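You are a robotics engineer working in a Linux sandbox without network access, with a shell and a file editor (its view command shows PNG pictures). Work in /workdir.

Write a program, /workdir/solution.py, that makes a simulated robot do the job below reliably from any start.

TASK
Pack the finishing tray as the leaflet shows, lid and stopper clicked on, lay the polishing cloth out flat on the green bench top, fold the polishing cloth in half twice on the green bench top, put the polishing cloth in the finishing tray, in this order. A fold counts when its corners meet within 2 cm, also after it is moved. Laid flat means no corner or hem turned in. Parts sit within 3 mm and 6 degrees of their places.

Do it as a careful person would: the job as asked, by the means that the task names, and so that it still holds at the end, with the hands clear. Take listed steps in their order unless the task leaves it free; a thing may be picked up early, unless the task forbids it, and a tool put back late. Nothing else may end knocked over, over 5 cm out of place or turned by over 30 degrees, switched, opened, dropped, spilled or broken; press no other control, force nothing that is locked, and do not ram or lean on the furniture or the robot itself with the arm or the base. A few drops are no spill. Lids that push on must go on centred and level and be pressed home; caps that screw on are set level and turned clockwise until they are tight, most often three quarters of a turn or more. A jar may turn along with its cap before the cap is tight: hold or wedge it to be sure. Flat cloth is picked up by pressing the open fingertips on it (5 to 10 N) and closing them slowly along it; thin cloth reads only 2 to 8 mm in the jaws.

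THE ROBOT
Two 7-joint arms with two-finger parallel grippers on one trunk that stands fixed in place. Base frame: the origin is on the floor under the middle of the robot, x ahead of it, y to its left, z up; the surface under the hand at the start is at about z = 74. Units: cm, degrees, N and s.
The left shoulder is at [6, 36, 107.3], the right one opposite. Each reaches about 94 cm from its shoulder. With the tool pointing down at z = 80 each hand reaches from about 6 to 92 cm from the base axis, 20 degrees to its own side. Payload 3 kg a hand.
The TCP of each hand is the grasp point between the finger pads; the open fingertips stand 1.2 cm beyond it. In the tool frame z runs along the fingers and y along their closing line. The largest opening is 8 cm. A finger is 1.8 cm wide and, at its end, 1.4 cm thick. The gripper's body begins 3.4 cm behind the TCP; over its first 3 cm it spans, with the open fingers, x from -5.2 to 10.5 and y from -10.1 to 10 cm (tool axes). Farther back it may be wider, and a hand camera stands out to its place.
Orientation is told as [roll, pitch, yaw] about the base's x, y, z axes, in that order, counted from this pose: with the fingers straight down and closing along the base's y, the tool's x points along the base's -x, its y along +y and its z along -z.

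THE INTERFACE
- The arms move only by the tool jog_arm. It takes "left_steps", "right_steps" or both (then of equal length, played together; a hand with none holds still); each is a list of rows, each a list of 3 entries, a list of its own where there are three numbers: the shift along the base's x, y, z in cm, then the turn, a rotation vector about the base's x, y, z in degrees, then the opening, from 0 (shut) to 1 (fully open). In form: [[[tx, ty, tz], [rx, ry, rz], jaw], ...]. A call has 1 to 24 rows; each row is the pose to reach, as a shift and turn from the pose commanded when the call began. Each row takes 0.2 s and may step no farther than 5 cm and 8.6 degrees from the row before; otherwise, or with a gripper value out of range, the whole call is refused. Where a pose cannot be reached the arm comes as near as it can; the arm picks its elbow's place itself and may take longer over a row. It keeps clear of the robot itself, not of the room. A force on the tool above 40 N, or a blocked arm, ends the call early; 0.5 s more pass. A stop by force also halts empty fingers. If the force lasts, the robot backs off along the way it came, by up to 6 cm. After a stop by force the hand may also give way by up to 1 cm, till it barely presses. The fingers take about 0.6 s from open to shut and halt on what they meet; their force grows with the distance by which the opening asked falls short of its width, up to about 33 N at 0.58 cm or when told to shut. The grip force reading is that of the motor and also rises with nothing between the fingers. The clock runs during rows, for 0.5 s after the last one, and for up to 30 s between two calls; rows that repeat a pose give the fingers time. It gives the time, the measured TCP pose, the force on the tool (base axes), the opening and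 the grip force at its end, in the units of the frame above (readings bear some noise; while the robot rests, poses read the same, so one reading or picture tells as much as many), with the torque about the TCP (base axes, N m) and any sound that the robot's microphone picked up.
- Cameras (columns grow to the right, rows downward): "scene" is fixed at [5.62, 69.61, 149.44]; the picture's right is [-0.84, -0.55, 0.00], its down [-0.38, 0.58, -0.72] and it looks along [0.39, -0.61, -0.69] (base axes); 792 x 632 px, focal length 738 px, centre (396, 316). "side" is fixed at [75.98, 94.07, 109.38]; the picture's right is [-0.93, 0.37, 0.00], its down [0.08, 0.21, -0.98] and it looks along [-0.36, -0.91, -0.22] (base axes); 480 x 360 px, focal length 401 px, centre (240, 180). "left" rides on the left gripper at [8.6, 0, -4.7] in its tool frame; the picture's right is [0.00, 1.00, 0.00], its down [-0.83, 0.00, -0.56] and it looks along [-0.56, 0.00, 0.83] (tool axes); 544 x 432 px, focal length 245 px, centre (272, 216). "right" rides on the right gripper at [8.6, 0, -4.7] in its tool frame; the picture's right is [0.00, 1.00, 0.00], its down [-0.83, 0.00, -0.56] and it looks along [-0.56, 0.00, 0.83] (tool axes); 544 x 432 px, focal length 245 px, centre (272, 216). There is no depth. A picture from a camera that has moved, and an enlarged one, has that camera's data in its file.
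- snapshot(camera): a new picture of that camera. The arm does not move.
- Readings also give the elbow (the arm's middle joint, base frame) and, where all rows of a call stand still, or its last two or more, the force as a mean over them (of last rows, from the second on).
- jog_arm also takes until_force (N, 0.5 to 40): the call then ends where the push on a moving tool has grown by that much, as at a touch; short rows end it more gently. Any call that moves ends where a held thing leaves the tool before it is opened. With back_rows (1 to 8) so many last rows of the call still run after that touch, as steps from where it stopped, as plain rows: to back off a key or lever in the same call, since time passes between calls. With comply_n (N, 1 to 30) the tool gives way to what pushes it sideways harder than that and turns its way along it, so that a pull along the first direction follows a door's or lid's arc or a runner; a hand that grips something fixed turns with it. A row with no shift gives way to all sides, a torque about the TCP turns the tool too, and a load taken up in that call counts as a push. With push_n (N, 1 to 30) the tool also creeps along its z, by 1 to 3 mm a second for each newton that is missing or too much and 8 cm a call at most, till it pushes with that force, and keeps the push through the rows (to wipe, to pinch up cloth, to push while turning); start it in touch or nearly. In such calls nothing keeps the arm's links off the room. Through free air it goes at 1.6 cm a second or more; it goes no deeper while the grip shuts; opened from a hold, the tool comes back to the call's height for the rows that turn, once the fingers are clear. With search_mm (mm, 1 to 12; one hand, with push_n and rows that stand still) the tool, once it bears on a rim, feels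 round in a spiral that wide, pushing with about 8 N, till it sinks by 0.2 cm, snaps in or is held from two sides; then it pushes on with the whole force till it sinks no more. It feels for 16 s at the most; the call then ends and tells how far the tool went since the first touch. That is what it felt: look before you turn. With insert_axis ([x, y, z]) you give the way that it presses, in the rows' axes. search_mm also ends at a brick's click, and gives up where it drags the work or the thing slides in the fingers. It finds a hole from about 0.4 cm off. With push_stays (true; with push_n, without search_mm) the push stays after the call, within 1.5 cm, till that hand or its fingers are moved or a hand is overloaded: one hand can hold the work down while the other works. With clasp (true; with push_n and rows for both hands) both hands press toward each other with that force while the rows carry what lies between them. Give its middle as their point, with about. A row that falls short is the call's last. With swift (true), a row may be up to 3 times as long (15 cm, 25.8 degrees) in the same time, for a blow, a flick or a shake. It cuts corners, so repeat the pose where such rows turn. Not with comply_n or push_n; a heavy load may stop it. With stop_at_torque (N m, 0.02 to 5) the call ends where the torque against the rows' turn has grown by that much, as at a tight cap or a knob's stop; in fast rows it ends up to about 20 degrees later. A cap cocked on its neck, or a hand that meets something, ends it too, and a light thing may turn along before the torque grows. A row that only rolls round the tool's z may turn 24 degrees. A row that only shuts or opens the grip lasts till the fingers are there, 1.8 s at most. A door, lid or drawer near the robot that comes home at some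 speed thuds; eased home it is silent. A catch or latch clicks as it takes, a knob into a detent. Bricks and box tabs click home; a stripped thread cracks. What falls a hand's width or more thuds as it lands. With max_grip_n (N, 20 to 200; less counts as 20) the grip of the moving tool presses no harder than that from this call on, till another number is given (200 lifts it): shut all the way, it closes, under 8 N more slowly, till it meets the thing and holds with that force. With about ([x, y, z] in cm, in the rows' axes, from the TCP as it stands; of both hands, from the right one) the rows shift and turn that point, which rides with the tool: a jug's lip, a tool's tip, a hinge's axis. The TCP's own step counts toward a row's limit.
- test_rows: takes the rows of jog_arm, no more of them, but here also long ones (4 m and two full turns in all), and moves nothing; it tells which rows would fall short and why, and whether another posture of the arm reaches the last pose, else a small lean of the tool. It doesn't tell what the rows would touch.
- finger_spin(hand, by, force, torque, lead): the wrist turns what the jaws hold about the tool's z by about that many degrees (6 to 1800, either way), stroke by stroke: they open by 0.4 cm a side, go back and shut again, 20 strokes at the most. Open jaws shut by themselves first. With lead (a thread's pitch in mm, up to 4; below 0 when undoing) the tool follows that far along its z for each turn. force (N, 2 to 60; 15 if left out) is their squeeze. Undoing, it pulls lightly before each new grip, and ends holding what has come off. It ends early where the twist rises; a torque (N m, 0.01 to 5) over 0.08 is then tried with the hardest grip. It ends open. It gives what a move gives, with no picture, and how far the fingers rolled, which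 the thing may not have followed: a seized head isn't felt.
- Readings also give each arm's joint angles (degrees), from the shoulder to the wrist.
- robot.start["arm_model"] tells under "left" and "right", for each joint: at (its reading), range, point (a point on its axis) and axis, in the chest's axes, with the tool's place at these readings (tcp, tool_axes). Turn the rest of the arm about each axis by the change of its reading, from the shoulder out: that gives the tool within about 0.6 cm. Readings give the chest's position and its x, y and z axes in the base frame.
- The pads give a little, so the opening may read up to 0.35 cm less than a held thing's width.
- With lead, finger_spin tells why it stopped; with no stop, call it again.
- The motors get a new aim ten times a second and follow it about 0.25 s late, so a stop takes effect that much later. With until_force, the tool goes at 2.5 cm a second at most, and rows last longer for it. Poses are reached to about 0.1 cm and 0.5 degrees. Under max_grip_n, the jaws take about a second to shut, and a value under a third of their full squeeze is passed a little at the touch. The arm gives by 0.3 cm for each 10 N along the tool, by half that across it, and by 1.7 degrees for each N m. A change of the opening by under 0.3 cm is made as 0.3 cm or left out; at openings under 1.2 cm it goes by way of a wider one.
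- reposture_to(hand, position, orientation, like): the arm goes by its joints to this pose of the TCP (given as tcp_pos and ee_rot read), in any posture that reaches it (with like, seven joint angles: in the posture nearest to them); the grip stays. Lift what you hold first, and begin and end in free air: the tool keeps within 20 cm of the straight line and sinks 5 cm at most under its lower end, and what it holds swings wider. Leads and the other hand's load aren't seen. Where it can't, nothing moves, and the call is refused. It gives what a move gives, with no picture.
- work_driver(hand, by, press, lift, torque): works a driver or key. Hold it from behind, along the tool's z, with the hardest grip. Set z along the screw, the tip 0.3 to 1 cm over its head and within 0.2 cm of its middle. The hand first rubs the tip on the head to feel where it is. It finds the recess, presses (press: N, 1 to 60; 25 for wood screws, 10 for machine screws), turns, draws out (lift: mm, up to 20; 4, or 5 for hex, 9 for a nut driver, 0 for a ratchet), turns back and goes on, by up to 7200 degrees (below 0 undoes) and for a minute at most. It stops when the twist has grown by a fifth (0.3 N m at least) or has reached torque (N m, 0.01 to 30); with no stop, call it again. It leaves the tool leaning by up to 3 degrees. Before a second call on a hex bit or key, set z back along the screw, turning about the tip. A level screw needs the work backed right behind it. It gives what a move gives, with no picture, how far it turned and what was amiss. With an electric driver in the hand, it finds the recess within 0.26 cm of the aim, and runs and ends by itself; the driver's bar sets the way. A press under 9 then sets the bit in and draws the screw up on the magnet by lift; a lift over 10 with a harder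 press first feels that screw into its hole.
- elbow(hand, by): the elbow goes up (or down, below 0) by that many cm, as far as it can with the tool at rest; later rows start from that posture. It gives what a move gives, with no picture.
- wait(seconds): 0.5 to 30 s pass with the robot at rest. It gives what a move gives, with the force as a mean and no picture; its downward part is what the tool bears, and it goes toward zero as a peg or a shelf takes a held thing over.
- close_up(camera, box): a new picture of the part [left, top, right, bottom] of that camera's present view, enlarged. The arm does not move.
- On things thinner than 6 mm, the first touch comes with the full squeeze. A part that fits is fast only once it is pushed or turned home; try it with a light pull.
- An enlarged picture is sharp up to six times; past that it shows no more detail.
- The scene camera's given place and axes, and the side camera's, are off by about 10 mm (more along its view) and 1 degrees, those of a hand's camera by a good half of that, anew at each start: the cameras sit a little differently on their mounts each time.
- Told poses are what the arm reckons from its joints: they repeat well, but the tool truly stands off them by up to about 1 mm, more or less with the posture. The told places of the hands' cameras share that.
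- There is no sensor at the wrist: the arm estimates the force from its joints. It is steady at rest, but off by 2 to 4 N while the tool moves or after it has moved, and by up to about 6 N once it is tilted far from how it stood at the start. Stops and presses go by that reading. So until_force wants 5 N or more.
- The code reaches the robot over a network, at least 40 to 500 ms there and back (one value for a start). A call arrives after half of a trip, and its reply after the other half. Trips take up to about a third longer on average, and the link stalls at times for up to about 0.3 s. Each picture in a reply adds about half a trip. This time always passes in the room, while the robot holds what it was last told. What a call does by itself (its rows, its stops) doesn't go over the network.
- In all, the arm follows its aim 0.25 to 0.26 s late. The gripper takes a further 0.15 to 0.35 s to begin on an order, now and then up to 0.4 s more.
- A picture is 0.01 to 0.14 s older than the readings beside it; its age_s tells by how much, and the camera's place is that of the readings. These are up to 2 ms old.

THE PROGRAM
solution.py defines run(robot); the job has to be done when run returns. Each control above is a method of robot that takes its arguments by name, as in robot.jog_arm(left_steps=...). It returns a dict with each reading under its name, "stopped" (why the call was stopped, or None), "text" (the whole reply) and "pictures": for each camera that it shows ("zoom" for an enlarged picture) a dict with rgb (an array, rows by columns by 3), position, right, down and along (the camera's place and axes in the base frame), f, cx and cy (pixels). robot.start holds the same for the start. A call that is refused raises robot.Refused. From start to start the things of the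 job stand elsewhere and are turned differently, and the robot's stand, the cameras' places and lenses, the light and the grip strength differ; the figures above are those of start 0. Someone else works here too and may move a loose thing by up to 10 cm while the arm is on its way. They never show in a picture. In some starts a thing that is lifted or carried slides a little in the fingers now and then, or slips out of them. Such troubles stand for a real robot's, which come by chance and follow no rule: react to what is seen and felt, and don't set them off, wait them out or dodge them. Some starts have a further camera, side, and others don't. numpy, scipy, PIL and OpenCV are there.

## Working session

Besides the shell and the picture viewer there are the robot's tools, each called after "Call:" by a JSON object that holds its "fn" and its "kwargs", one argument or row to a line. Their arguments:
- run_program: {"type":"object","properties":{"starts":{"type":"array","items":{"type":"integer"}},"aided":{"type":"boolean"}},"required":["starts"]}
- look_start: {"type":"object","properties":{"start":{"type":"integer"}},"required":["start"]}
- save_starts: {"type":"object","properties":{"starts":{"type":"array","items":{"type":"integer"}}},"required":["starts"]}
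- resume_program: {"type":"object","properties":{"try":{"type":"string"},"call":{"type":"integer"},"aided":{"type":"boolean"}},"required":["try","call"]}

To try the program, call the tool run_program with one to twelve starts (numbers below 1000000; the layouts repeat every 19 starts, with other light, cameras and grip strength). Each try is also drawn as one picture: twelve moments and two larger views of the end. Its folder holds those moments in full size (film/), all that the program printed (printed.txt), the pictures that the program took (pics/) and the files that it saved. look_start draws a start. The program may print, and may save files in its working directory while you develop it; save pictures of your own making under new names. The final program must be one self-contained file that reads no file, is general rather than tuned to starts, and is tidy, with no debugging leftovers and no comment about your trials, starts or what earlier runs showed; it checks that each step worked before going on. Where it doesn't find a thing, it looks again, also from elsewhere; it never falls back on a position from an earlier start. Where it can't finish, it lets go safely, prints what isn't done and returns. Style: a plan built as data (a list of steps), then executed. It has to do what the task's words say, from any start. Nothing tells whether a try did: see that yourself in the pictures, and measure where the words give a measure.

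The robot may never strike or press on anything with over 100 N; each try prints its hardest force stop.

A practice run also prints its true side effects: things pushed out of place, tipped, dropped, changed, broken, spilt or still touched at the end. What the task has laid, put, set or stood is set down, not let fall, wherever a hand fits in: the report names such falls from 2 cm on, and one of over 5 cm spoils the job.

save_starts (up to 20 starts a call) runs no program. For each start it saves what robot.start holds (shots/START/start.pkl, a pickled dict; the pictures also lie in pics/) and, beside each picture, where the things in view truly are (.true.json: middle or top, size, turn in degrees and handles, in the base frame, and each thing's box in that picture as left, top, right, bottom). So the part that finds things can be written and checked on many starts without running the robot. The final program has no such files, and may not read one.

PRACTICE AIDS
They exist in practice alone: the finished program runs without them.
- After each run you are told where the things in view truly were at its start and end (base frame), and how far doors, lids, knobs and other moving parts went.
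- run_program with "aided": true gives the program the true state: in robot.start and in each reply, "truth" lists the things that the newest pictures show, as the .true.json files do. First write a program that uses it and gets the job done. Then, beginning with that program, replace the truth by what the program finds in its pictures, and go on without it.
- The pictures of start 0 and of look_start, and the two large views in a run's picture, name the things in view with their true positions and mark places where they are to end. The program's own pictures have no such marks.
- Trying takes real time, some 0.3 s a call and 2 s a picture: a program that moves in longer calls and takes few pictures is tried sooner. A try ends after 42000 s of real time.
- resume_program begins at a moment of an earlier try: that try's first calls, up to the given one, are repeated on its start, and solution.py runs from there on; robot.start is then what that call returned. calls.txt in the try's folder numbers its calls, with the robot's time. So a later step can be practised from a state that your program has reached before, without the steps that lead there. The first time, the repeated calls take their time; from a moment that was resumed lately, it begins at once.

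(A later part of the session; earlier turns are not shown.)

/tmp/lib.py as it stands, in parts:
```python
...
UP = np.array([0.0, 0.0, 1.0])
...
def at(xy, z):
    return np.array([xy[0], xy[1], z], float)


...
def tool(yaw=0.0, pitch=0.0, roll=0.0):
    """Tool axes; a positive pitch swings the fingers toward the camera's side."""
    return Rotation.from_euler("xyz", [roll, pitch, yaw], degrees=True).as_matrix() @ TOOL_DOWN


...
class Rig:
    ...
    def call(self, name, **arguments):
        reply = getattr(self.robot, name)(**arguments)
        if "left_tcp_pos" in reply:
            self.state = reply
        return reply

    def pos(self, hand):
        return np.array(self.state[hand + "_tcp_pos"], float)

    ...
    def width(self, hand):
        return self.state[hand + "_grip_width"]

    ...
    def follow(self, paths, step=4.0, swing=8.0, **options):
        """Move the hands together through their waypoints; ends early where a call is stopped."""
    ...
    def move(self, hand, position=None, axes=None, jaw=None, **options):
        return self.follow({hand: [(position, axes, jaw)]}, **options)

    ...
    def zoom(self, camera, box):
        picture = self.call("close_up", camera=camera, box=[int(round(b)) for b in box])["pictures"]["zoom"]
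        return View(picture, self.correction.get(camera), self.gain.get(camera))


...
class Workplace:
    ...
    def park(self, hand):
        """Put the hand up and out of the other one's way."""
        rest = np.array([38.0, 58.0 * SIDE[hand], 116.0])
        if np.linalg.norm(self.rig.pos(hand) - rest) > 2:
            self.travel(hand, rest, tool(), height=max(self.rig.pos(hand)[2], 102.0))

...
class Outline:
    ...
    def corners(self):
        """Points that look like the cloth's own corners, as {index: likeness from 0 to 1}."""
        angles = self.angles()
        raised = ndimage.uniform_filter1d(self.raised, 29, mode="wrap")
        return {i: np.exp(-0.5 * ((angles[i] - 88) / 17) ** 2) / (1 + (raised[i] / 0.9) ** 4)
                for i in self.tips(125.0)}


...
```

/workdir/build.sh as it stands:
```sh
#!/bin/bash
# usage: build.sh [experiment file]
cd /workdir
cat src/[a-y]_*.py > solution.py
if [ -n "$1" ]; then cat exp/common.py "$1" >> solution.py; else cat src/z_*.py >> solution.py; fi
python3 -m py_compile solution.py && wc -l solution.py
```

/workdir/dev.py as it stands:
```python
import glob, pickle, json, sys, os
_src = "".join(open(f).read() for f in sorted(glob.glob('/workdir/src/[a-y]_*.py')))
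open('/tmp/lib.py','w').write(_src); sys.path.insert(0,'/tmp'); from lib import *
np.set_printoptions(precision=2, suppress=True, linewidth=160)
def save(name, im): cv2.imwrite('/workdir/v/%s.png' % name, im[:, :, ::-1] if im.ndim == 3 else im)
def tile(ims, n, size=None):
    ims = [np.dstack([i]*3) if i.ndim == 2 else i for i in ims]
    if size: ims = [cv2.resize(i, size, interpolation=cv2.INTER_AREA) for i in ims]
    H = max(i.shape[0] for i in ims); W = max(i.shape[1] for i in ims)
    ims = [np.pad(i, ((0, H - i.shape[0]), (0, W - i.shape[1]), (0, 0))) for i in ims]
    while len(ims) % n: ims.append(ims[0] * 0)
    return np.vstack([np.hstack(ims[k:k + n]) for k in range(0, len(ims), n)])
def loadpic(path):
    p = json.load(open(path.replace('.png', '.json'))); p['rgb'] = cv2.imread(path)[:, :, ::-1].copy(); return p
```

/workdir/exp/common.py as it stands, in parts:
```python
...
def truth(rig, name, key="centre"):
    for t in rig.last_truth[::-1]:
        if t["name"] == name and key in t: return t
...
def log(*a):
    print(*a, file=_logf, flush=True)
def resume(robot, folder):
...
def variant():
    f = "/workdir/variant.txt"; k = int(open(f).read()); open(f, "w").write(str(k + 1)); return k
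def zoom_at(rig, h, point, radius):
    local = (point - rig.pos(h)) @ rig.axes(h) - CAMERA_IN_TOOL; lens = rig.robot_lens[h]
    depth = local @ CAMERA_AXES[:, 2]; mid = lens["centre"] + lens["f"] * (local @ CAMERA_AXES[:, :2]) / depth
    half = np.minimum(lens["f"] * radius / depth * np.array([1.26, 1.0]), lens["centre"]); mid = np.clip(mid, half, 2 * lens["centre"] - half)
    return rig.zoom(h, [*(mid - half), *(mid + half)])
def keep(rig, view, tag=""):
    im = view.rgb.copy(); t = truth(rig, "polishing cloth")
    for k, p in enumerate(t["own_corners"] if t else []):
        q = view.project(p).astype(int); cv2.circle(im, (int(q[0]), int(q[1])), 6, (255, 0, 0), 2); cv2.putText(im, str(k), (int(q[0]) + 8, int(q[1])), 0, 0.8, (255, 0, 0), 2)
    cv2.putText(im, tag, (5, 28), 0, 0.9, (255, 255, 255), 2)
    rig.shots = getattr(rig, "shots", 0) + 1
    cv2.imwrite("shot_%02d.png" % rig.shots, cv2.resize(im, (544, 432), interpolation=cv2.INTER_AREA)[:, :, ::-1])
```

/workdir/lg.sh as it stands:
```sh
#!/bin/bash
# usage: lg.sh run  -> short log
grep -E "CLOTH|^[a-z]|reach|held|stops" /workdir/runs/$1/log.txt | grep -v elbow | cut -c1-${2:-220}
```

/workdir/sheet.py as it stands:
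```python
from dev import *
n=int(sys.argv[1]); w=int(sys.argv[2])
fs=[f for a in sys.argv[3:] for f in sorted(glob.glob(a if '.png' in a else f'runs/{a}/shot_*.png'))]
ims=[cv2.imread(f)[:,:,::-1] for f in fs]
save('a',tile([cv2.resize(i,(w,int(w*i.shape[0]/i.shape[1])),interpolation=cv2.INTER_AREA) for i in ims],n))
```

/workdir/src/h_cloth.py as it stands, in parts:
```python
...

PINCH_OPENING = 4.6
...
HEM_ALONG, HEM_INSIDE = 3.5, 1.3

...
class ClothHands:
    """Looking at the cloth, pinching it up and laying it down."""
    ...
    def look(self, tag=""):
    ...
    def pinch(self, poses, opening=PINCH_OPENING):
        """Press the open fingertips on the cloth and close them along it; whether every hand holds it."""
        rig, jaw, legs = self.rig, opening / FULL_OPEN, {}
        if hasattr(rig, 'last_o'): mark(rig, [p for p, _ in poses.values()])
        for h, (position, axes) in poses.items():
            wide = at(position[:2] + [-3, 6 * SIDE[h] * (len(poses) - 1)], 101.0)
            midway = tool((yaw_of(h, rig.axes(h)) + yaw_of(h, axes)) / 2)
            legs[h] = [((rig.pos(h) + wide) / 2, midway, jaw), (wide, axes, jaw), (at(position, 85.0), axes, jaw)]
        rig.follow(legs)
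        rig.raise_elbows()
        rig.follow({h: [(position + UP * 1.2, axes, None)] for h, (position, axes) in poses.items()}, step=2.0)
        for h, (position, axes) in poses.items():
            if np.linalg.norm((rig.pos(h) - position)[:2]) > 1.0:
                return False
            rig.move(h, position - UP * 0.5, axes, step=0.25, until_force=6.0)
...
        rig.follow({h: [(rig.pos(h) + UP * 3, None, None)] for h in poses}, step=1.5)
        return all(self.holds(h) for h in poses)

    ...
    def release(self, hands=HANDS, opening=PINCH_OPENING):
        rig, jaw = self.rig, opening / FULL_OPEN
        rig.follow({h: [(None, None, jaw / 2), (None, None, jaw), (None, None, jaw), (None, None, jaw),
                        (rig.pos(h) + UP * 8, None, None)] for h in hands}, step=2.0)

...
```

```bash
cd /workdir; cat > last.sh <<'EOF'
#!/bin/bash
# usage: last.sh COLS WIDTH [all] -> short log and sheet of the newest run
r=$(ls /workdir/runs | tail -1); echo $r
if [ -n "$3" ]; then cut -c1-230 /workdir/runs/$r/log.txt; else /workdir/lg.sh $r; fi
cd /workdir; python3 sheet.py $1 $2 $r
EOF
chmod +x last.sh; ./last.sh 2 500 all
```

```text
018_start0
CLOTH  [[31.2, -16.5, 74.1], [31.3, 16.8, 74.1], [62.6, 16.4, 74.1], [62.2, -13.9, 75.6]] open 0.94 top 75.6
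#3  t=551 (3s) l [47.8, 15.16, 85.05] [0, 0, -90] w7.00 F[-1.0, 0.6, -0.1] e2 r [47.77, -15.02, 85.06] [0, 0, 90] w6.88 F[-0.8, 0.9, 1.8] e-1  
#4  t=554 (2s) l [47.79, 15.21, 76.52] [0, 0, -90] w7.00 F[-0.5, 0.4, -0.1] e3 r [47.79, -15.14, 76.48] [0, 0, 90] w6.88 F[0.9, 0.0, 1.0] e-1  
#5  t=556 (3s) l [47.81, 15.18, 75.4] [0, 0, -90] w7.00 F[-0.6, -0.5, 0.8] e3 stopped in row 7 (left hand): the force  
#6  t=560 (9s) l [47.89, 15.13, 75.35] [0, 0, -90] w0.28 F[1.4, 0.1, 4.0] e3  
#7  t=562 (5s) r [47.84, -15.08, 75.39] [0, 0, 90] w6.88 F[-0.2, -0.6, 0.7] e-1 stopped in row 7 (right hand): the force 
#8  t=567 (17s) r [47.88, -15.06, 75.36] [0, 0, 90] w0.20 F[-0.4, -0.2, 7.2] e-1  
#9  t=568 (3s) l [47.89, 15.16, 78.33] [0, 0, -90] w0.24 F[0.0, -0.5, -1.8] e3 r [47.82, -15.1, 78.04] [0, 0, 90] w0.20 F[0.6, 0.2, 0.5] e-1  
CLOTH held [[34.1, -15.4, 74.1], [35.9, 17.4, 74.1], [60.1, 16.6, 74.9], [58.9, -14.8, 75.6]] open 0.75 top 79.8
#12  t=571 (10s) l [40.85, 15.19, 92.34] [0, 0, -90] w0.24 F[0.9, 0.0, -1.2] e-2 r [40.82, -15.09, 92.25] [0, 0, 90] w0.20 F[-0.2, 0.1, 0.4] e0  
#13 wait t=573 (4s) l [40.87, 15.17, 92.34] [0, 0, -90] w0.24 F[1.0, 0.0, -0.9] e-2 r [40.85, -15.08, 92.26] [0, 0, 90] w0.20 F[-0.1, -0.1, 0.5] e0  
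CLOTH hang [[37.9, -14.8, 76.1], [41.0, 17.7, 78.2], [42.1, 16.4, 77.9], [44.1, -14.8, 79.6]] open 0.11 top 93.6
#16  t=577 (17s) l [58.75, 15.25, 76.12] [0, 0, -90] w0.24 F[0.2, 0.7, 0.2] e4 r [58.7, -15.03, 76.42] [-1, 0, 90] w0.20 F[0.6, 0.3, 0.9] e-2 stopped in row 18 (right hand): the forc {'stops so far': '1, the hardest at 40 N'}
CLOTH end [[43.7, -14.9, 74.1], [46.6, 18.3, 74.1], [46.4, 16.9, 74.1], [48.7, -14.2, 74.0]] open 0.46 top 77.6
#19  t=580 (6s) l [58.67, 15.28, 84.07] [0, 0, -90] w4.04 F[0.9, -0.5, -0.5] e3 r [58.67, -15.04, 84.37] [-1, 0, 90] w4.00 F[-1.1, -0.3, 0.1] e-1  {'stops so far': '1, the hardest at 40 N'}
#20  t=582 (1s) l [58.7, 15.28, 99.96] [0, 0, -90] w4.04 F[-0.8, 0.7, -1.7] e1 r [58.71, -15.02, 100.08] [-1, 0, 90] w4.00 F[-0.5, 0.4, 0.0] e-0  {'stops so far': '1, the hardest at 40 N'}
#21  t=585 (2s) l [53.33, 17.99, 111.63] [0, 21, 0] w8.00 F[-1.0, 1.0, -1.6] e0 r [53.24, -17.98, 111.55] [0, 21, 0] w7.96 F[0.1, -1.3, -0.3] e-0  {'stops so far': '1, the hardest at 40 N'}
#24  t=588 (1s) l [37.87, 18.03, 112.51] [0, -2, 0] w8.00 F[-0.7, -0.6, -0.1] e-7 r [37.91, -18.03, 112.58] [0, -2, 0] w7.96 F[-0.6, -0.9, -0.4] e1  {'stops so far': '1, the hardest at 40 N'}
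CLOTH fold1 [[43.7, -14.8, 74.1], [46.3, 18.2, 74.1], [46.2, 16.8, 74.1], [48.7, -14.1, 74.0]] open 0.51 top 75.7
calls 26
```

View /workdir/v/a.png

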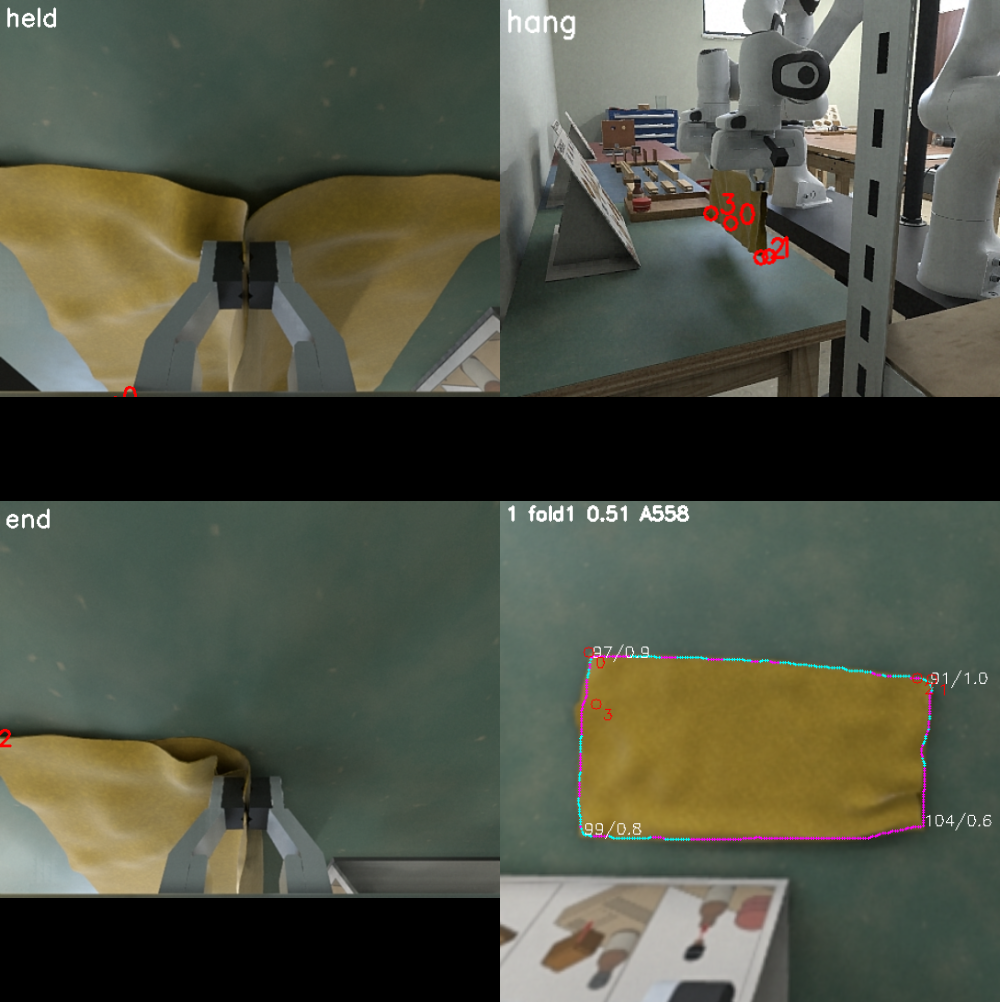

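```bash
cd /workdir; python3 - <<'EOF'
import re
s=open('src/h_cloth.py').read()
old=s[s.index("        for h, (position, axes) in poses.items():\n            if np.linalg.norm((rig.pos(h) - position)[:2]) > 1.0"):s.index("        rig.follow({h: [(rig.pos(h) + UP * 3, None, None)] for h in poses}, step=1.5)")]
new='''        for h, (position, axes) in poses.items():
            if np.linalg.norm((rig.pos(h) - position)[:2]) > 1.0:
                return False
            rig.move(h, position - UP * 0.5, axes, step=0.25, until_force=6.0)
        closing = [jaw] * 3 + list(np.linspace(jaw, 0, 11)[1:]) + [0.0] * 2
        rig.follow({h: [(at(position, rig.pos(h)[2] - PRESS), axes, j) for j in closing]
                    for h, (position, axes) in poses.items()})
'''
s=s.replace(old,new).replace("PINCH_OPENING = 4.6\n","PINCH_OPENING = 4.6\nPRESS = 0.25\n")
open('src/h_cloth.py','w').write(s)
EOF
cat > exp/c8.py <<'EOF'
def crease(ch, poses, way, start, end, w, tag):
    rig = ch.rig
    print(tag, ch.pinch(poses, w), [rig.width(h) for h in poses]); corners(rig, "held", "side")
    P = {h: poses[h][0] for h in poses}; way = at(way, 0)
    rig.follow({h: [(P[h] + start * way + UP * 15.5, None, None)] for h in poses}, step=1.5)
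    rig.call("wait", seconds=1.0); corners(rig, "hang", "side")
    keep(rig, rig.zoom("side", [120, 110, 340, 285]), "hang")
    prof = [(0.12, 12), (0.38, 8.5), (0.65, 4.5), (0.9, 1.5), (1, 0.8)]
    rig.follow({h: [(P[h] + (start + s * (end - start)) * way + UP * z, None, None) for s, z in prof] for h in poses}, step=1.5)
    corners(rig, "end", "side")
    ch.release(list(poses), opening=4.0)
    return ch.look(tag)
def run(robot):
    rig, site = resume(robot, "006_start0")
    ch = ClothHands(site); ch.where = np.array([47., 0])
    xm = 47.85; w = 7.0
    poses = {"left": (np.array([xm, 16.6 - 1.4, 75.3]), tool(-90)), "right": (np.array([xm, -16.5 + 1.4, 75.3]), tool(90))}
    o = crease(ch, poses, (1, 0), -10, 5.5, w, "fold1")
    lo, hi = o.edge.min(0), o.edge.max(0); ym = o.centre[1]
    mid = o.edge[abs(o.edge[:, 1] - ym) < 1]
    poses = {"right": (np.array([mid[:, 0].min() + 1.3, ym, 75.5]), tool(0)), "left": (np.array([mid[:, 0].max() - 1.3, ym, 75.5]), tool(-180))}
    print(poses)
    o = crease(ch, poses, (0, -1), -6, 10, w, "fold2")
EOF
./build.sh exp/c8.py
```

```text
1429 solution.py
```

Call:
{"fn": "resume_program", "kwargs": {
  "try": "014_start0",
  "call": 292,
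  "aided": true
}}

```text
start 0: the program ran to its end; ended at 623 s after 47 calls; force stops 0; side effects: none; picture: runs/019_start0/film.png
truly, at the start (base frame, cm): wax tin middle [37.1, 35.8, 76.0], turned -122.0 degrees; teak oil bottle middle [62.5, 32.5, 78.1], turned 125.0 degrees; cork rubbing block middle [49.5, 9.6, 75.8], turned -16.0 degrees; wax tin lid middle [39.0, 20.8, 74.6], turned 173.0 degrees; bottle stopper middle [46.8, 15.8, 75.2], turned 102.0 degrees; polishing cloth middle [69.9, 19.3, 75.8], its own corners [[64.9, 27.5, 74.2], [57.7, 20.6, 74.1], [79.7, 15.6, 74.1], [72.0, 25.3, 74.1]], 27% lying open; green bench top top [58.5, -10.0, 74.0], turned -90.0 degrees; finishing tray top [43.5, -43.0, 74.6], turned -90.0 degrees; leaflet middle [74.0, -16.7, 87.3], turned -91.0 degrees; finishing tray middle [47.0, -43.0, 75.4], turned -90.0 degrees
truly, at the end (base frame, cm): wax tin middle [58.2, -36.0, 77.2], turned -143.0 degrees; teak oil bottle middle [58.2, -43.7, 79.3], turned 150.0 degrees; cork rubbing block middle [58.0, -51.2, 77.0], turned 88.0 degrees; wax tin lid middle [58.2, -36.0, 79.1], turned 152.0 degrees; bottle stopper middle [58.2, -43.7, 83.5], turned -1.0 degrees; polishing cloth middle [48.0, 0.5, 74.2], its own corners [[39.9, -16.1, 74.5], [40.3, 16.9, 74.1], [40.5, 16.9, 74.1], [40.7, -15.8, 74.1]], 50% lying open; green bench top top [58.5, -10.0, 74.0], turned -90.0 degrees; finishing tray top [43.5, -43.1, 74.6], turned -91.0 degrees
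fold1 True [0.24, 0.24]
{'right': (array([41.05015083,  0.29041369, 75.5       ]), array([[-1.,  0.,  0.],
       [ 0.,  1.,  0.],
       [ 0.,  0., -1.]])), 'left': (array([55.325     ,  0.29041369, 75.5       ]), array([[ 1.0000000e+00,  1.2246468e-16,  0.0000000e+00],
       [ 1.2246468e-16, -1.0000000e+00,  0.0000000e+00],
       [ 0.0000000e+00,  0.0000000e+00, -1.0000000e+00]]))}
fold2 False [2.88, 2.96]
```

```bash
cd /workdir; ./last.sh 2 450 all
```

```text
019_start0
#2  t=551 (3s) l [47.68, 15.2, 85.07] [0, 0, -90] w7.00 F[-0.5, 0.5, 0.5] e2 r [47.75, -15.12, 85.12] [0, 0, 90] w6.88 F[0.3, 0.7, 0.5] e-1  
#3  t=553 (1s) l [47.87, 15.14, 76.47] [0, 0, -90] w7.00 F[-0.9, 1.1, 0.8] e3 r [47.79, -15.03, 76.48] [0, 0, 90] w6.88 F[0.0, -0.9, 1.6] e-1  
#4  t=555 (4s) l [47.85, 15.18, 75.37] [0, 0, -90] w7.00 F[0.1, 0.4, 1.1] e3 stopped in row 7 (left hand): the force  
#5  t=557 (5s) r [47.87, -15.1, 75.37] [0, 0, 90] w6.88 F[-0.7, -1.6, 1.8] e-1 stopped in row 7 (right hand): the force 
#6  t=565 (35s) l [47.89, 15.16, 75.36] [0, 0, -90] w0.24 F[-0.2, 0.7, 4.7] e3 r [47.84, -15.02, 75.34] [0, 0, 90] w0.24 F[-0.7, -0.3, 7.6] e-1  
#7  t=566 (5s) l [47.86, 15.27, 78.15] [0, 0, -90] w0.24 F[1.3, -0.3, 0.2] e3 r [47.83, -15.09, 78.08] [0, 0, 90] w0.24 F[-0.2, -0.5, 0.4] e-1  
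CLOTH held [[35.2, -15.9, 74.2], [35.3, 16.9, 74.1], [60.2, 16.7, 74.8], [58.7, -14.7, 75.6]] open 0.73 top 80.0
#9  t=569 (11s) l [37.81, 15.13, 90.79] [0, 0, -90] w0.24 F[-0.2, -0.5, -1.6] e-2 r [37.87, -15.12, 90.75] [0, 0, 90] w0.24 F[-1.0, 0.5, -1.4] e0  
#10 wait t=570 (5s) l [37.81, 15.12, 90.77] [0, 0, -90] w0.24 F[-0.5, -0.5, -1.6] e-2 r [37.88, -15.11, 90.77] [0, 0, 90] w0.24 F[-1.5, -0.2, -1.2] e0  
CLOTH hang [[36.6, -16.2, 76.1], [37.9, 16.8, 76.4], [38.9, 16.5, 76.4], [40.0, -14.8, 77.9]] open 0.08 top 92.7
#13  t=575 (18s) l [53.34, 15.2, 76.11] [0, 0, -90] w0.24 F[-0.8, 0.5, 0.0] e4 r [53.31, -15.04, 76.18] [0, 0, 90] w0.24 F[-0.4, 1.9, 1.4] e-2  
CLOTH end [[40.0, -16.2, 74.5], [40.4, 17.0, 74.1], [40.6, 17.0, 74.1], [40.7, -15.8, 74.1]] open 0.44 top 78.1
#15  t=582 (18s) l [53.32, 15.25, 84.06] [0, 0, -90] w4.00 F[0.4, 0.8, -1.3] e3 r [53.28, -15.14, 84.15] [0, 0, 90] w4.00 F[0.3, 2.2, -0.3] e-1  
#16  t=584 (1s) l [53.37, 15.2, 100.04] [0, 0, -90] w4.00 F[0.2, -0.1, -0.9] e-0 r [53.3, -15.1, 99.97] [0, 0, 90] w4.00 F[0.1, 0.4, -1.0] e-0  
#17  t=587 (2s) l [53.32, 18.01, 111.57] [0, 21, 0] w7.96 F[-2.0, 0.8, -1.3] e1 r [53.35, -17.99, 111.54] [0, 21, 0] w8.00 F[0.4, 0.8, 1.9] e-0  
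#20  t=588 (1s) l [37.76, 18.07, 112.47] [0, -2, 0] w7.96 F[1.4, 0.6, 0.0] e-8 r [37.78, -18.04, 112.52] [0, -2, 0] w8.00 F[0.3, 0.0, 1.6] e0  
CLOTH fold1 [[39.9, -16.1, 74.5], [40.3, 16.9, 74.1], [40.5, 16.9, 74.1], [40.7, -15.8, 74.1]] open 0.5 top 75.6
calls 22
#23  t=592 (3s) l [46.92, 10.65, 105.41] [0, 0, -113] w6.96 F[-0.5, 0.8, 0.1] e-1 r [37.91, -10.3, 105.42] [0, 0, 0] w6.88 F[0.2, -1.4, -0.6] e-1  
#24  t=598 (4s) l [54.29, 2.91, 91.75] [0, 0, 180] w6.96 F[1.2, 0.5, -1.9] e22 r [39.94, -2.25, 91.8] [0, 0, 0] w6.88 F[0.9, -2.0, 0.2] e0 stopped in row 14 (left hand): the arm w {'stops so far': 1}
#25  t=600 (2s) l [54.76, 1.01, 81.62] [0, 0, -180] w6.96 F[-0.9, -0.6, 0.7] e25 r [40.52, -0.5, 81.65] [0, 0, 0] w6.88 F[-0.7, 0.4, 0.5] e2  {'left hand out of reach, a': 'row 6 (row 6: the arm would meet the other arm; short by 
#26  t=603 (2s) r [40.59, -0.3, 80.69] [0, 0, 0] w6.88 F[-0.1, 1.7, 0.5] e14  {'right hand out of reach, ': 'row 6 (row 6: the arm would meet the other arm; short by 0.5 cm and 0.0 degrees)', 'stops so far': 1}
#27  t=604 (1s) r [40.59, -0.3, 80.69] [0, 0, 0] w6.88 F[-0.2, 1.7, 0.6] e14  {'right hand out of reach, ': 'row 2 (row 2: the arm would meet the other arm; short by 0.5 cm and 0.0 degrees)', 'stops so far': 1}
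#28  t=606 (1s) l [54.83, 0.98, 81.16] [0, 0, -180] w6.96 F[0.1, -0.4, 0.1] e26  {'left hand out of reach, a': 'row 4 (row 4: the arm would meet the other arm; short by 0.4 cm and 0.0 degrees)', 'stops so far': 1}
#29  t=607 (1s) l [54.84, 0.98, 81.17] [0, 0, -180] w6.96 F[0.1, -0.4, 0.1] e26  {'left hand out of reach, a': 'row 2 (row 2: the arm would meet the other arm; short by 0.5 cm and 0.0 degrees)', 'stops so far': 1}
#30  t=607 (0s) l [54.83, 0.98, 81.16] [0, 0, -180] w6.96 F[0.1, -0.4, 0.1] e26 r [40.58, -0.29, 80.69] [0, 0, 0] w6.88 F[-0.1, 1.8, 0.5] e14 stopped in row 1 (left hand): the arm wa {'stops so far': 2}
#31  t=608 (1s) l [54.83, 0.97, 81.16] [0, 0, -180] w2.96 F[-0.1, -0.3, -0.6] e26 r [40.58, -0.29, 80.7] [0, 0, 0] w2.88 F[0.8, 0.6, 1.6] e14 stopped in row 1 (left hand): the arm wa {'stops so far': 3}
CLOTH held [[39.9, -16.1, 74.5], [40.3, 16.9, 74.1], [40.5, 16.9, 74.1], [40.7, -15.8, 74.1]] open 0.5 top 75.6
#33  t=609 (1s) l [54.88, 1.58, 82.26] [0, 0, -180] w0.00 F[0.2, 0.1, -1.1] e26 r [40.59, -0.3, 80.7] [0, 0, 0] w0.00 F[-0.1, 0.1, 1.6] e14  {'right hand out of reach, ': 'row 1 (row 1: the arm would meet the other arm; short by 1
#34 wait t=611 (1s) l [54.87, 1.56, 82.25] [0, 0, -180] w0.00 F[0.0, -0.3, -1.0] e26 r [40.59, -0.3, 80.7] [0, 0, 0] w0.00 F[-0.3, -0.1, 1.4] e14  {'stops so far': 3}
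CLOTH hang [[39.9, -16.1, 74.5], [40.3, 16.9, 74.1], [40.5, 16.9, 74.1], [40.7, -15.8, 74.1]] open 0.5 top 75.6
#37  t=612 (1s) l [54.96, 2.08, 83.12] [0, 0, -180] w0.00 F[-0.7, -0.4, -1.0] e26 r [40.59, -0.15, 80.96] [0, 0, 0] w0.00 F[-0.3, -1.6, 0.6] e14  {'right hand out of reach, ': 'row 1 (row 1: the arm would meet the other arm; short
CLOTH end [[39.9, -16.1, 74.5], [40.3, 16.9, 74.1], [40.5, 16.9, 74.1], [40.7, -15.8, 74.1]] open 0.5 top 75.6
#39  t=614 (2s) l [54.88, 2.07, 91.18] [0, 0, -180] w4.00 F[-0.9, 0.8, -1.0] e26 r [40.63, -0.14, 88.97] [0, 0, 0] w4.00 F[1.1, 0.0, -0.5] e11  {'stops so far': 3}
#40  t=616 (1s) l [54.94, 2.03, 99.96] [0, 0, -180] w4.00 F[-0.5, -0.5, -0.7] e25 r [40.54, -0.09, 99.97] [0, 0, 0] w4.00 F[-1.0, -1.4, 0.2] e9  {'stops so far': 3}
#41  t=618 (2s) l [54.82, 10.22, 105.78] [0, 0, -90] w8.00 F[0.8, -0.3, 0.0] e25 r [47.65, -8.98, 105.76] [0, 0, 0] w8.00 F[1.1, -0.9, 0.5] e13  {'stops so far': 3}
#42  t=621 (2s) l [54.64, 18.28, 111.55] [0, 21, 0] w8.00 F[-0.6, 0.5, -1.5] e19 r [54.69, -17.75, 111.54] [0, 21, 0] w8.00 F[0.0, 2.5, 1.4] e13  {'stops so far': 3}
#45  t=623 (1s) l [39.07, 18.37, 112.56] [0, -3, 0] w8.00 F[1.2, -0.1, 0.1] e25 r [39.07, -17.75, 112.64] [0, -2, 0] w8.00 F[0.5, -0.2, 0.3] e19  {'stops so far': 3}
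CLOTH fold2 [[39.9, -16.1, 74.5], [40.3, 16.9, 74.1], [40.5, 16.9, 74.1], [40.7, -15.8, 74.1]] open 0.5 top 75.6
calls 47
```

View /workdir/v/a.png

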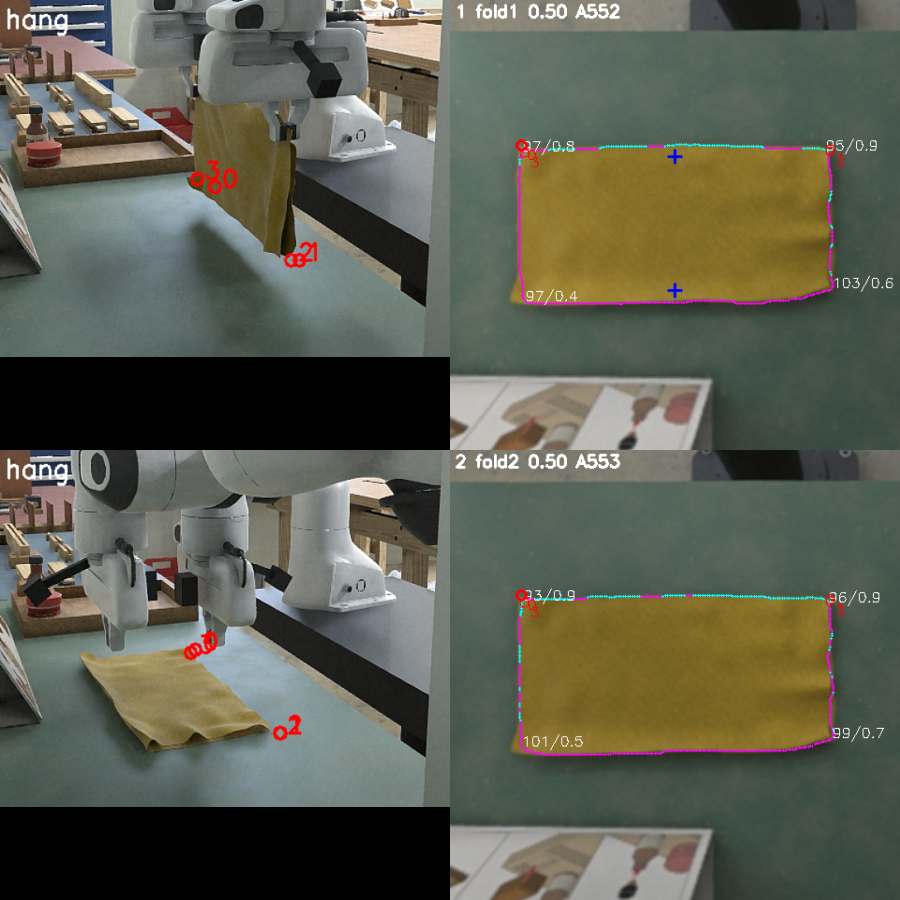

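```bash
cd /workdir; sed -n 312,316p runs/019_start0/calls.txt | cut -c1-120; python3 - <<'EOF'
s=open('exp/c8.py').read()
open('exp/common.py','a').write(s[:s.index("def run")])
EOF
cat > exp/c9.py <<'EOF'
def run(robot):
    rig, site = resume(robot, "006_start0")
    ch = ClothHands(site); ch.where = np.array([47., 0])
    site.park("left")
    poses = {"right": (np.array([48.0, 0.4, 75.5]), tool(0))}
    o = crease(ch, poses, (0, -1), -6, 10, 7.0, "fold2")
    keep(rig, rig.zoom("side", [120, 110, 340, 285]), "end")
    keep(rig, zoom_at(rig, "left", at(o.centre, 74), 13), "end")
EOF
./build.sh exp/c9.py
```

```text
312 588.5 s jog_arm
313 588.6 s snapshot
314 588.7 s snapshot
315 592.5 s jog_arm
316 598.0 s jog_arm
1426 solution.py
```

Call:
{"fn": "resume_program", "kwargs": {
  "try": "019_start0",
  "call": 314,
  "aided": true
}}

```text
start 0: the program ran to its end; ended at 627 s after 24 calls; force stops 0; side effects: none; picture: runs/020_start0/film.png
truly, at the start (base frame, cm): wax tin middle [37.1, 35.8, 76.0], turned -122.0 degrees; teak oil bottle middle [62.5, 32.5, 78.1], turned 125.0 degrees; cork rubbing block middle [49.5, 9.6, 75.8], turned -16.0 degrees; wax tin lid middle [39.0, 20.8, 74.6], turned 173.0 degrees; bottle stopper middle [46.8, 15.8, 75.2], turned 102.0 degrees; polishing cloth middle [69.9, 19.3, 75.8], its own corners [[64.9, 27.5, 74.2], [57.7, 20.6, 74.1], [79.7, 15.6, 74.1], [72.0, 25.3, 74.1]], 27% lying open; green bench top top [58.5, -10.0, 74.0], turned -90.0 degrees; finishing tray top [43.5, -43.0, 74.6], turned -90.0 degrees; leaflet middle [74.0, -16.7, 87.3], turned -91.0 degrees; finishing tray middle [47.0, -43.0, 75.4], turned -90.0 degrees
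truly, at the end (base frame, cm): wax tin middle [58.2, -36.0, 77.2], turned -143.0 degrees; teak oil bottle middle [58.2, -43.7, 79.3], turned 150.0 degrees; cork rubbing block middle [58.0, -51.2, 77.0], turned 88.0 degrees; wax tin lid middle [58.2, -36.0, 79.1], turned 152.0 degrees; bottle stopper middle [58.2, -43.7, 83.5], turned -1.0 degrees; polishing cloth middle [48.3, -3.5, 74.8], its own corners [[41.1, -0.6, 74.1], [39.7, 4.1, 74.1], [41.7, 7.3, 74.1], [41.0, 2.7, 74.5]], 27% lying open; green bench top top [58.5, -10.0, 74.0], turned -90.0 degrees; finishing tray top [43.5, -43.1, 74.6], turned -91.0 degrees
fold2 True [0.24]
```

```bash
cd /workdir; ./last.sh 2 450
```

```text
020_start0
CLOTH held [[39.6, -11.9, 74.6], [40.1, 13.3, 74.1], [40.3, 14.8, 74.1], [40.3, -11.8, 74.1]] open 0.39 top 80.1
CLOTH hang [[42.2, 2.6, 76.3], [40.9, 6.9, 76.2], [41.0, 9.1, 74.1], [41.3, 5.9, 76.5]] open 0.09 top 93.0
CLOTH end [[41.1, -0.8, 74.1], [40.0, 3.6, 74.1], [41.7, 6.9, 74.1], [41.0, 2.3, 74.5]] open 0.25 top 78.3
CLOTH fold2 [[41.1, -0.6, 74.1], [39.7, 4.1, 74.1], [41.7, 7.3, 74.1], [41.0, 2.7, 74.5]] open 0.27 top 78.0
calls 22
```

View /workdir/v/a.png

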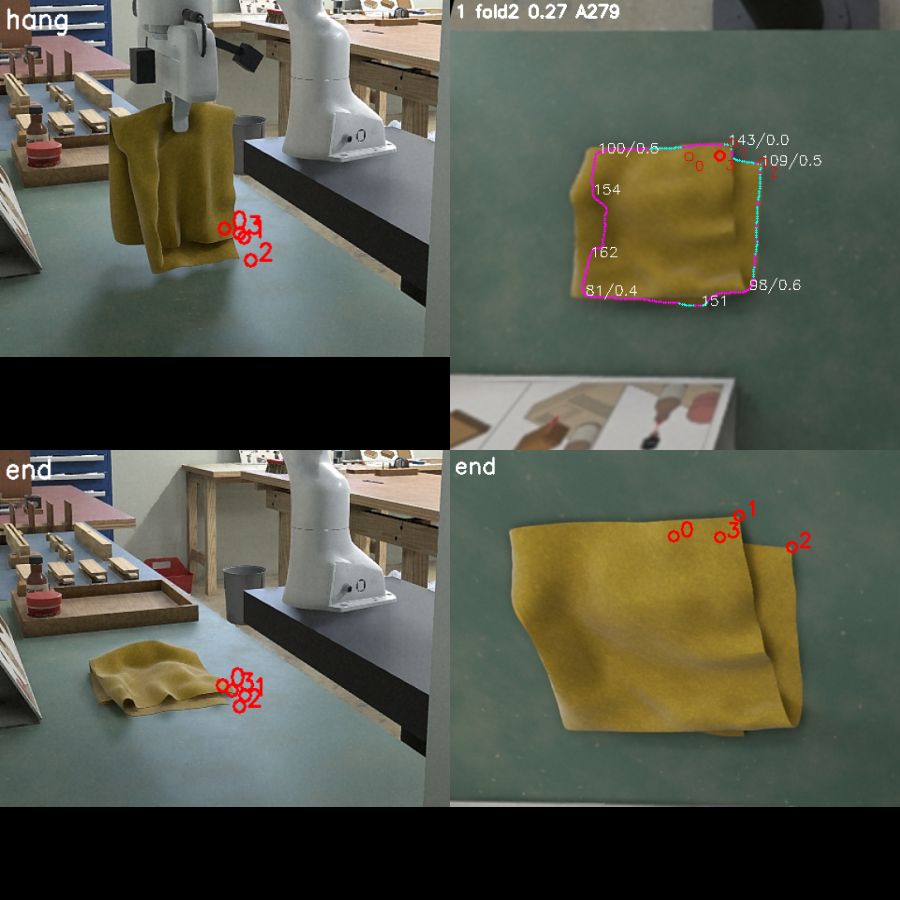

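```bash
cd /workdir; grep -A1 -B3 "CLOTH held" runs/020_start0/log.txt | cut -c1-150; echo 0 > variant.txt; cat >> exp/common.py <<'EOF'
def rel(rig, tag, cam="side"):
    rig.look(cam); t = truth(rig, "polishing cloth"); C = np.array(t["own_corners"])
    print(tag, C.tolist(), "spread %.1f" % max(np.linalg.norm(a - b) for a in C for b in C), "top", t["top_z"])
def crease(ch, poses, way, start, end, w, tag):
    rig = ch.rig
    ok = ch.pinch(poses, w); rel(rig, "held %s" % [rig.width(h) for h in poses])
    P = {h: poses[h][0] for h in poses}; way = at(way, 0)
    rig.follow({h: [(P[h] + start * way + UP * 15.5, None, None)] for h in poses}, step=2.0)
    rel(rig, "hang")
    keep(rig, rig.zoom("side", [120, 110, 340, 285]), tag + " hang")
    prof = [(3, 12), (7, 8.5), (11, 4.5), (15, 1.5), (end - start, 0.8)]
    rig.follow({h: [(P[h] + (start + s) * way + UP * z, None, None) for s, z in prof] for h in poses}, step=2.0)
    rel(rig, "end")
    ch.release(list(poses), opening=4.0)
    rel(rig, "free")
    keep(rig, rig.zoom("side", [120, 110, 340, 285]), tag + " free")
EOF
cat > exp/c9.py <<'EOF'
def run(robot):
    global PRESS
    k = variant()
    x, PRESS, w = [(41.5, 0.25, 7), (45, 0.08, 7), (53.5, 0.1, 7), (45, 0.15, 4.4)][k]
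    rig, site = resume(robot, "006_start0")
    ch = ClothHands(site); ch.where = np.array([47., 0])
    site.park("left")
    poses = {"right": (np.array([x, 0.4, 75.5]), tool(0))}
    crease(ch, poses, (0, -1), -8, 13, w, "v%d" % k)
EOF
./build.sh exp/c9.py
```

```text
#5  t=600 (5s) r [48.07, 0.44, 75.4] [0, 0, 0] w7.00 F[0.6, -0.2, 2.1] e1 stopped in row 8 (right hand): the force 
#6  t=606 (26s) r [47.94, 0.42, 75.36] [0, 0, 0] w0.24 F[0.8, -0.5, 7.3] e1  
#7  t=607 (5s) r [47.9, 0.36, 78.06] [0, 0, 0] w0.24 F[-0.2, -0.7, -0.1] e1  
CLOTH held [[39.6, -11.9, 74.6], [40.1, 13.3, 74.1], [40.3, 14.8, 74.1], [40.3, -11.8, 74.1]] open 0.39 top 80.1
#9  t=610 (11s) r [47.98, 6.42, 91.03] [0, 0, 0] w0.24 F[-0.7, 0.1, 0.7] e1  
1443 solution.py
```

Call:
{"fn": "resume_program", "kwargs": {
  "try": "019_start0",
  "call": 314,
  "aided": true
}}

```text
start 0: the program ran to its end; ended at 617 s after 16 calls; force stops 0; side effects: none; picture: runs/021_start0/film.png
truly, at the start (base frame, cm): wax tin middle [37.1, 35.8, 76.0], turned -122.0 degrees; teak oil bottle middle [62.5, 32.5, 78.1], turned 125.0 degrees; cork rubbing block middle [49.5, 9.6, 75.8], turned -16.0 degrees; wax tin lid middle [39.0, 20.8, 74.6], turned 173.0 degrees; bottle stopper middle [46.8, 15.8, 75.2], turned 102.0 degrees; polishing cloth middle [69.9, 19.3, 75.8], its own corners [[64.9, 27.5, 74.2], [57.7, 20.6, 74.1], [79.7, 15.6, 74.1], [72.0, 25.3, 74.1]], 27% lying open; green bench top top [58.5, -10.0, 74.0], turned -90.0 degrees; finishing tray top [43.5, -43.0, 74.6], turned -90.0 degrees; leaflet middle [74.0, -16.7, 87.3], turned -91.0 degrees; finishing tray middle [47.0, -43.0, 75.4], turned -90.0 degrees
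truly, at the end (base frame, cm): wax tin middle [58.2, -36.0, 77.2], turned -143.0 degrees; teak oil bottle middle [58.2, -43.7, 79.3], turned 150.0 degrees; cork rubbing block middle [58.0, -51.2, 77.0], turned 88.0 degrees; wax tin lid middle [58.2, -36.0, 79.1], turned 152.0 degrees; bottle stopper middle [58.2, -43.7, 83.5], turned -1.0 degrees; polishing cloth middle [43.6, -5.3, 75.0], its own corners [[34.9, -2.5, 74.1], [32.8, -4.7, 74.1], [32.4, -2.4, 74.1], [34.7, -1.9, 74.2]], 24% lying open; green bench top top [58.5, -10.0, 74.0], turned -90.0 degrees; finishing tray top [43.5, -43.1, 74.6], turned -91.0 degrees; leaflet middle [74.0, -16.7, 87.3], turned -91.0 degrees; finishing tray middle [47.0, -43.2, 75.4], turned -91.0 degrees
held [0.32] [[36.4, -11.4, 74.3], [36.4, 11.5, 74.1], [36.9, 12.6, 74.1], [37.3, -11.4, 74.1]] spread 24.0 top 79.2
hang [[34.8, 6.0, 78.6], [36.7, 12.0, 78.7], [33.5, 8.7, 78.4], [35.0, 8.4, 78.6]] spread 6.3 top 92.0
end [[34.9, -2.5, 74.1], [32.9, -4.8, 74.1], [32.4, -2.4, 74.1], [34.7, -1.9, 74.2]] spread 3.4 top 78.5
free [[34.9, -2.5, 74.1], [32.8, -4.7, 74.1], [32.4, -2.4, 74.1], [34.7, -1.9, 74.2]] spread 3.4 top 78.5
```

Call:
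{"fn": "resume_program", "kwargs": {
  "try": "019_start0",
  "call": 314,
  "aided": true
}}

```text
start 0: the program ran to its end; ended at 616 s after 16 calls; force stops 0; side effects: none; picture: runs/022_start0/film.png
truly, at the start (base frame, cm): wax tin middle [37.1, 35.8, 76.0], turned -122.0 degrees; teak oil bottle middle [62.5, 32.5, 78.1], turned 125.0 degrees; cork rubbing block middle [49.5, 9.6, 75.8], turned -16.0 degrees; wax tin lid middle [39.0, 20.8, 74.6], turned 173.0 degrees; bottle stopper middle [46.8, 15.8, 75.2], turned 102.0 degrees; polishing cloth middle [69.9, 19.3, 75.8], its own corners [[64.9, 27.5, 74.2], [57.7, 20.6, 74.1], [79.7, 15.6, 74.1], [72.0, 25.3, 74.1]], 27% lying open; green bench top top [58.5, -10.0, 74.0], turned -90.0 degrees; finishing tray top [43.5, -43.0, 74.6], turned -90.0 degrees; leaflet middle [74.0, -16.7, 87.3], turned -91.0 degrees; finishing tray middle [47.0, -43.0, 75.4], turned -90.0 degrees
truly, at the end (base frame, cm): wax tin middle [58.2, -36.0, 77.2], turned -143.0 degrees; teak oil bottle middle [58.2, -43.7, 79.3], turned 150.0 degrees; cork rubbing block middle [58.0, -51.2, 77.0], turned 88.0 degrees; wax tin lid middle [58.2, -36.0, 79.1], turned 152.0 degrees; bottle stopper middle [58.2, -43.7, 83.5], turned -1.0 degrees; polishing cloth middle [46.5, -6.5, 74.6], its own corners [[38.8, -1.0, 74.1], [38.3, 0.1, 74.4], [35.6, 0.2, 74.1], [40.0, -0.1, 74.3]], 28% lying open; green bench top top [58.5, -10.0, 74.0], turned -90.0 degrees; finishing tray top [43.5, -43.1, 74.6], turned -91.0 degrees; leaflet middle [74.0, -16.7, 87.3], turned -91.0 degrees; finishing tray middle [47.0, -43.2, 75.4], turned -91.0 degrees
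held [0.24] [[38.7, -11.4, 74.6], [37.7, 11.6, 74.1], [38.0, 12.9, 74.1], [39.5, -11.5, 74.1]] spread 24.4 top 80.2
hang [[38.9, 6.2, 77.2], [38.6, 9.4, 77.3], [36.0, 8.4, 76.9], [39.8, 8.6, 77.1]] spread 3.8 top 92.8
end [[38.8, -1.0, 74.1], [38.3, -0.1, 74.4], [35.7, 0.1, 74.1], [39.9, -0.1, 74.3]] spread 4.2 top 78.3
free [[38.8, -1.0, 74.1], [38.3, 0.1, 74.4], [35.6, 0.2, 74.1], [40.0, -0.1, 74.3]] spread 4.4 top 76.8
```

Call:
{"fn": "resume_program", "kwargs": {
  "try": "019_start0",
  "call": 314,
  "aided": true
}}

```text
start 0: the program ran to its end; ended at 618 s after 16 calls; force stops 0; side effects: none; picture: runs/023_start0/film.png
truly, at the start (base frame, cm): wax tin middle [37.1, 35.8, 76.0], turned -122.0 degrees; teak oil bottle middle [62.5, 32.5, 78.1], turned 125.0 degrees; cork rubbing block middle [49.5, 9.6, 75.8], turned -16.0 degrees; wax tin lid middle [39.0, 20.8, 74.6], turned 173.0 degrees; bottle stopper middle [46.8, 15.8, 75.2], turned 102.0 degrees; polishing cloth middle [69.9, 19.3, 75.8], its own corners [[64.9, 27.5, 74.2], [57.7, 20.6, 74.1], [79.7, 15.6, 74.1], [72.0, 25.3, 74.1]], 27% lying open; green bench top top [58.5, -10.0, 74.0], turned -90.0 degrees; finishing tray top [43.5, -43.0, 74.6], turned -90.0 degrees; leaflet middle [74.0, -16.7, 87.3], turned -91.0 degrees; finishing tray middle [47.0, -43.0, 75.4], turned -90.0 degrees
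truly, at the end (base frame, cm): wax tin middle [58.2, -36.0, 77.2], turned -143.0 degrees; teak oil bottle middle [58.2, -43.7, 79.3], turned 150.0 degrees; cork rubbing block middle [58.0, -51.2, 77.0], turned 88.0 degrees; wax tin lid middle [58.2, -36.0, 79.1], turned 152.0 degrees; bottle stopper middle [58.2, -43.7, 83.5], turned -1.0 degrees; polishing cloth middle [53.4, -4.6, 75.0], its own corners [[47.8, 1.6, 74.1], [49.7, 6.9, 74.1], [50.8, 7.2, 74.1], [54.0, -4.8, 74.0]], 27% lying open; green bench top top [58.5, -10.0, 74.0], turned -90.0 degrees; finishing tray top [43.5, -43.1, 74.6], turned -91.0 degrees; leaflet middle [74.0, -16.7, 87.3], turned -91.0 degrees; finishing tray middle [47.0, -43.2, 75.4], turned -91.0 degrees
held [0.2] [[42.5, -14.1, 74.8], [44.5, 16.5, 74.1], [45.1, 17.4, 74.1], [43.0, -14.9, 74.1]] spread 32.4 top 78.7
hang [[46.3, 7.3, 74.1], [51.9, 17.1, 74.1], [53.3, 17.0, 74.1], [53.1, 1.6, 74.1]] spread 15.5 top 91.4
end [[48.2, 1.0, 74.1], [50.1, 6.1, 74.1], [51.2, 6.3, 74.1], [53.7, -5.5, 74.1]] spread 12.1 top 76.7
free [[47.8, 1.6, 74.1], [49.7, 6.9, 74.1], [50.8, 7.2, 74.1], [54.0, -4.8, 74.0]] spread 12.5 top 77.2
```

Call:
{"fn": "resume_program", "kwargs": {
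  "try": "019_start0",
  "call": 314,
  "aided": true
}}

```text
start 0: the program ran to its end; ended at 615 s after 16 calls; force stops 0; side effects: none; picture: runs/024_start0/film.png
truly, at the start (base frame, cm): wax tin middle [37.1, 35.8, 76.0], turned -122.0 degrees; teak oil bottle middle [62.5, 32.5, 78.1], turned 125.0 degrees; cork rubbing block middle [49.5, 9.6, 75.8], turned -16.0 degrees; wax tin lid middle [39.0, 20.8, 74.6], turned 173.0 degrees; bottle stopper middle [46.8, 15.8, 75.2], turned 102.0 degrees; polishing cloth middle [69.9, 19.3, 75.8], its own corners [[64.9, 27.5, 74.2], [57.7, 20.6, 74.1], [79.7, 15.6, 74.1], [72.0, 25.3, 74.1]], 27% lying open; green bench top top [58.5, -10.0, 74.0], turned -90.0 degrees; finishing tray top [43.5, -43.0, 74.6], turned -90.0 degrees; leaflet middle [74.0, -16.7, 87.3], turned -91.0 degrees; finishing tray middle [47.0, -43.0, 75.4], turned -90.0 degrees
truly, at the end (base frame, cm): wax tin middle [58.2, -36.0, 77.2], turned -143.0 degrees; teak oil bottle middle [58.2, -43.7, 79.3], turned 150.0 degrees; cork rubbing block middle [58.0, -51.2, 77.0], turned 88.0 degrees; wax tin lid middle [58.2, -36.0, 79.1], turned 152.0 degrees; bottle stopper middle [58.2, -43.7, 83.5], turned -1.0 degrees; polishing cloth middle [45.9, -5.3, 75.2], its own corners [[40.5, 0.5, 74.1], [40.0, 1.5, 74.1], [41.9, 10.8, 74.1], [41.9, -21.8, 74.3]], 29% lying open; green bench top top [58.5, -10.0, 74.0], turned -90.0 degrees; finishing tray top [43.5, -43.1, 74.6], turned -91.0 degrees; leaflet middle [74.0, -16.7, 87.3], turned -91.0 degrees; finishing tray middle [47.0, -43.2, 75.4], turned -91.0 degrees
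held [0.16] [[38.1, -13.2, 74.1], [39.2, 14.4, 74.1], [40.1, 16.2, 74.1], [40.4, -14.8, 74.1]] spread 31.0 top 78.8
hang [[39.6, 7.9, 75.0], [40.4, 9.0, 74.8], [40.2, 16.5, 74.1], [41.6, -14.3, 74.9]] spread 30.8 top 91.4
end [[40.6, 0.4, 74.3], [40.2, 1.3, 74.1], [41.9, 10.8, 74.1], [42.9, -20.9, 74.7]] spread 31.7 top 77.4
free [[40.5, 0.5, 74.1], [40.0, 1.5, 74.1], [41.9, 10.8, 74.1], [41.9, -21.8, 74.3]] spread 32.6 top 78.1
```

```bash
cd /workdir; for r in 021 022 023 024; do grep -E "w0\.[0-9]+ " runs/${r}_start0/log.txt | head -1 | cut -c1-120; done; python3 sheet.py 4 330 021_start0 022_start0 023_start0 024_start0
```

```text
#6  t=607 (29s) r [41.6, 0.41, 75.41] [0, 0, 0] w0.32 F[-0.9, 0.2, 6.5] e2  
#6  t=605 (19s) r [44.94, 0.34, 75.38] [0, 0, 0] w0.68 F[0.0, 0.5, 5.0] e2 stopped in row 12 (right hand): the held 
#6  t=607 (27s) r [53.43, 0.37, 75.38] [0, 0, 0] w0.20 F[0.3, 0.3, 4.2] e1  
#6  t=604 (15s) r [44.96, 0.36, 75.38] [0, 0, 0] w0.16 F[1.0, 2.9, 5.5] e2  
```

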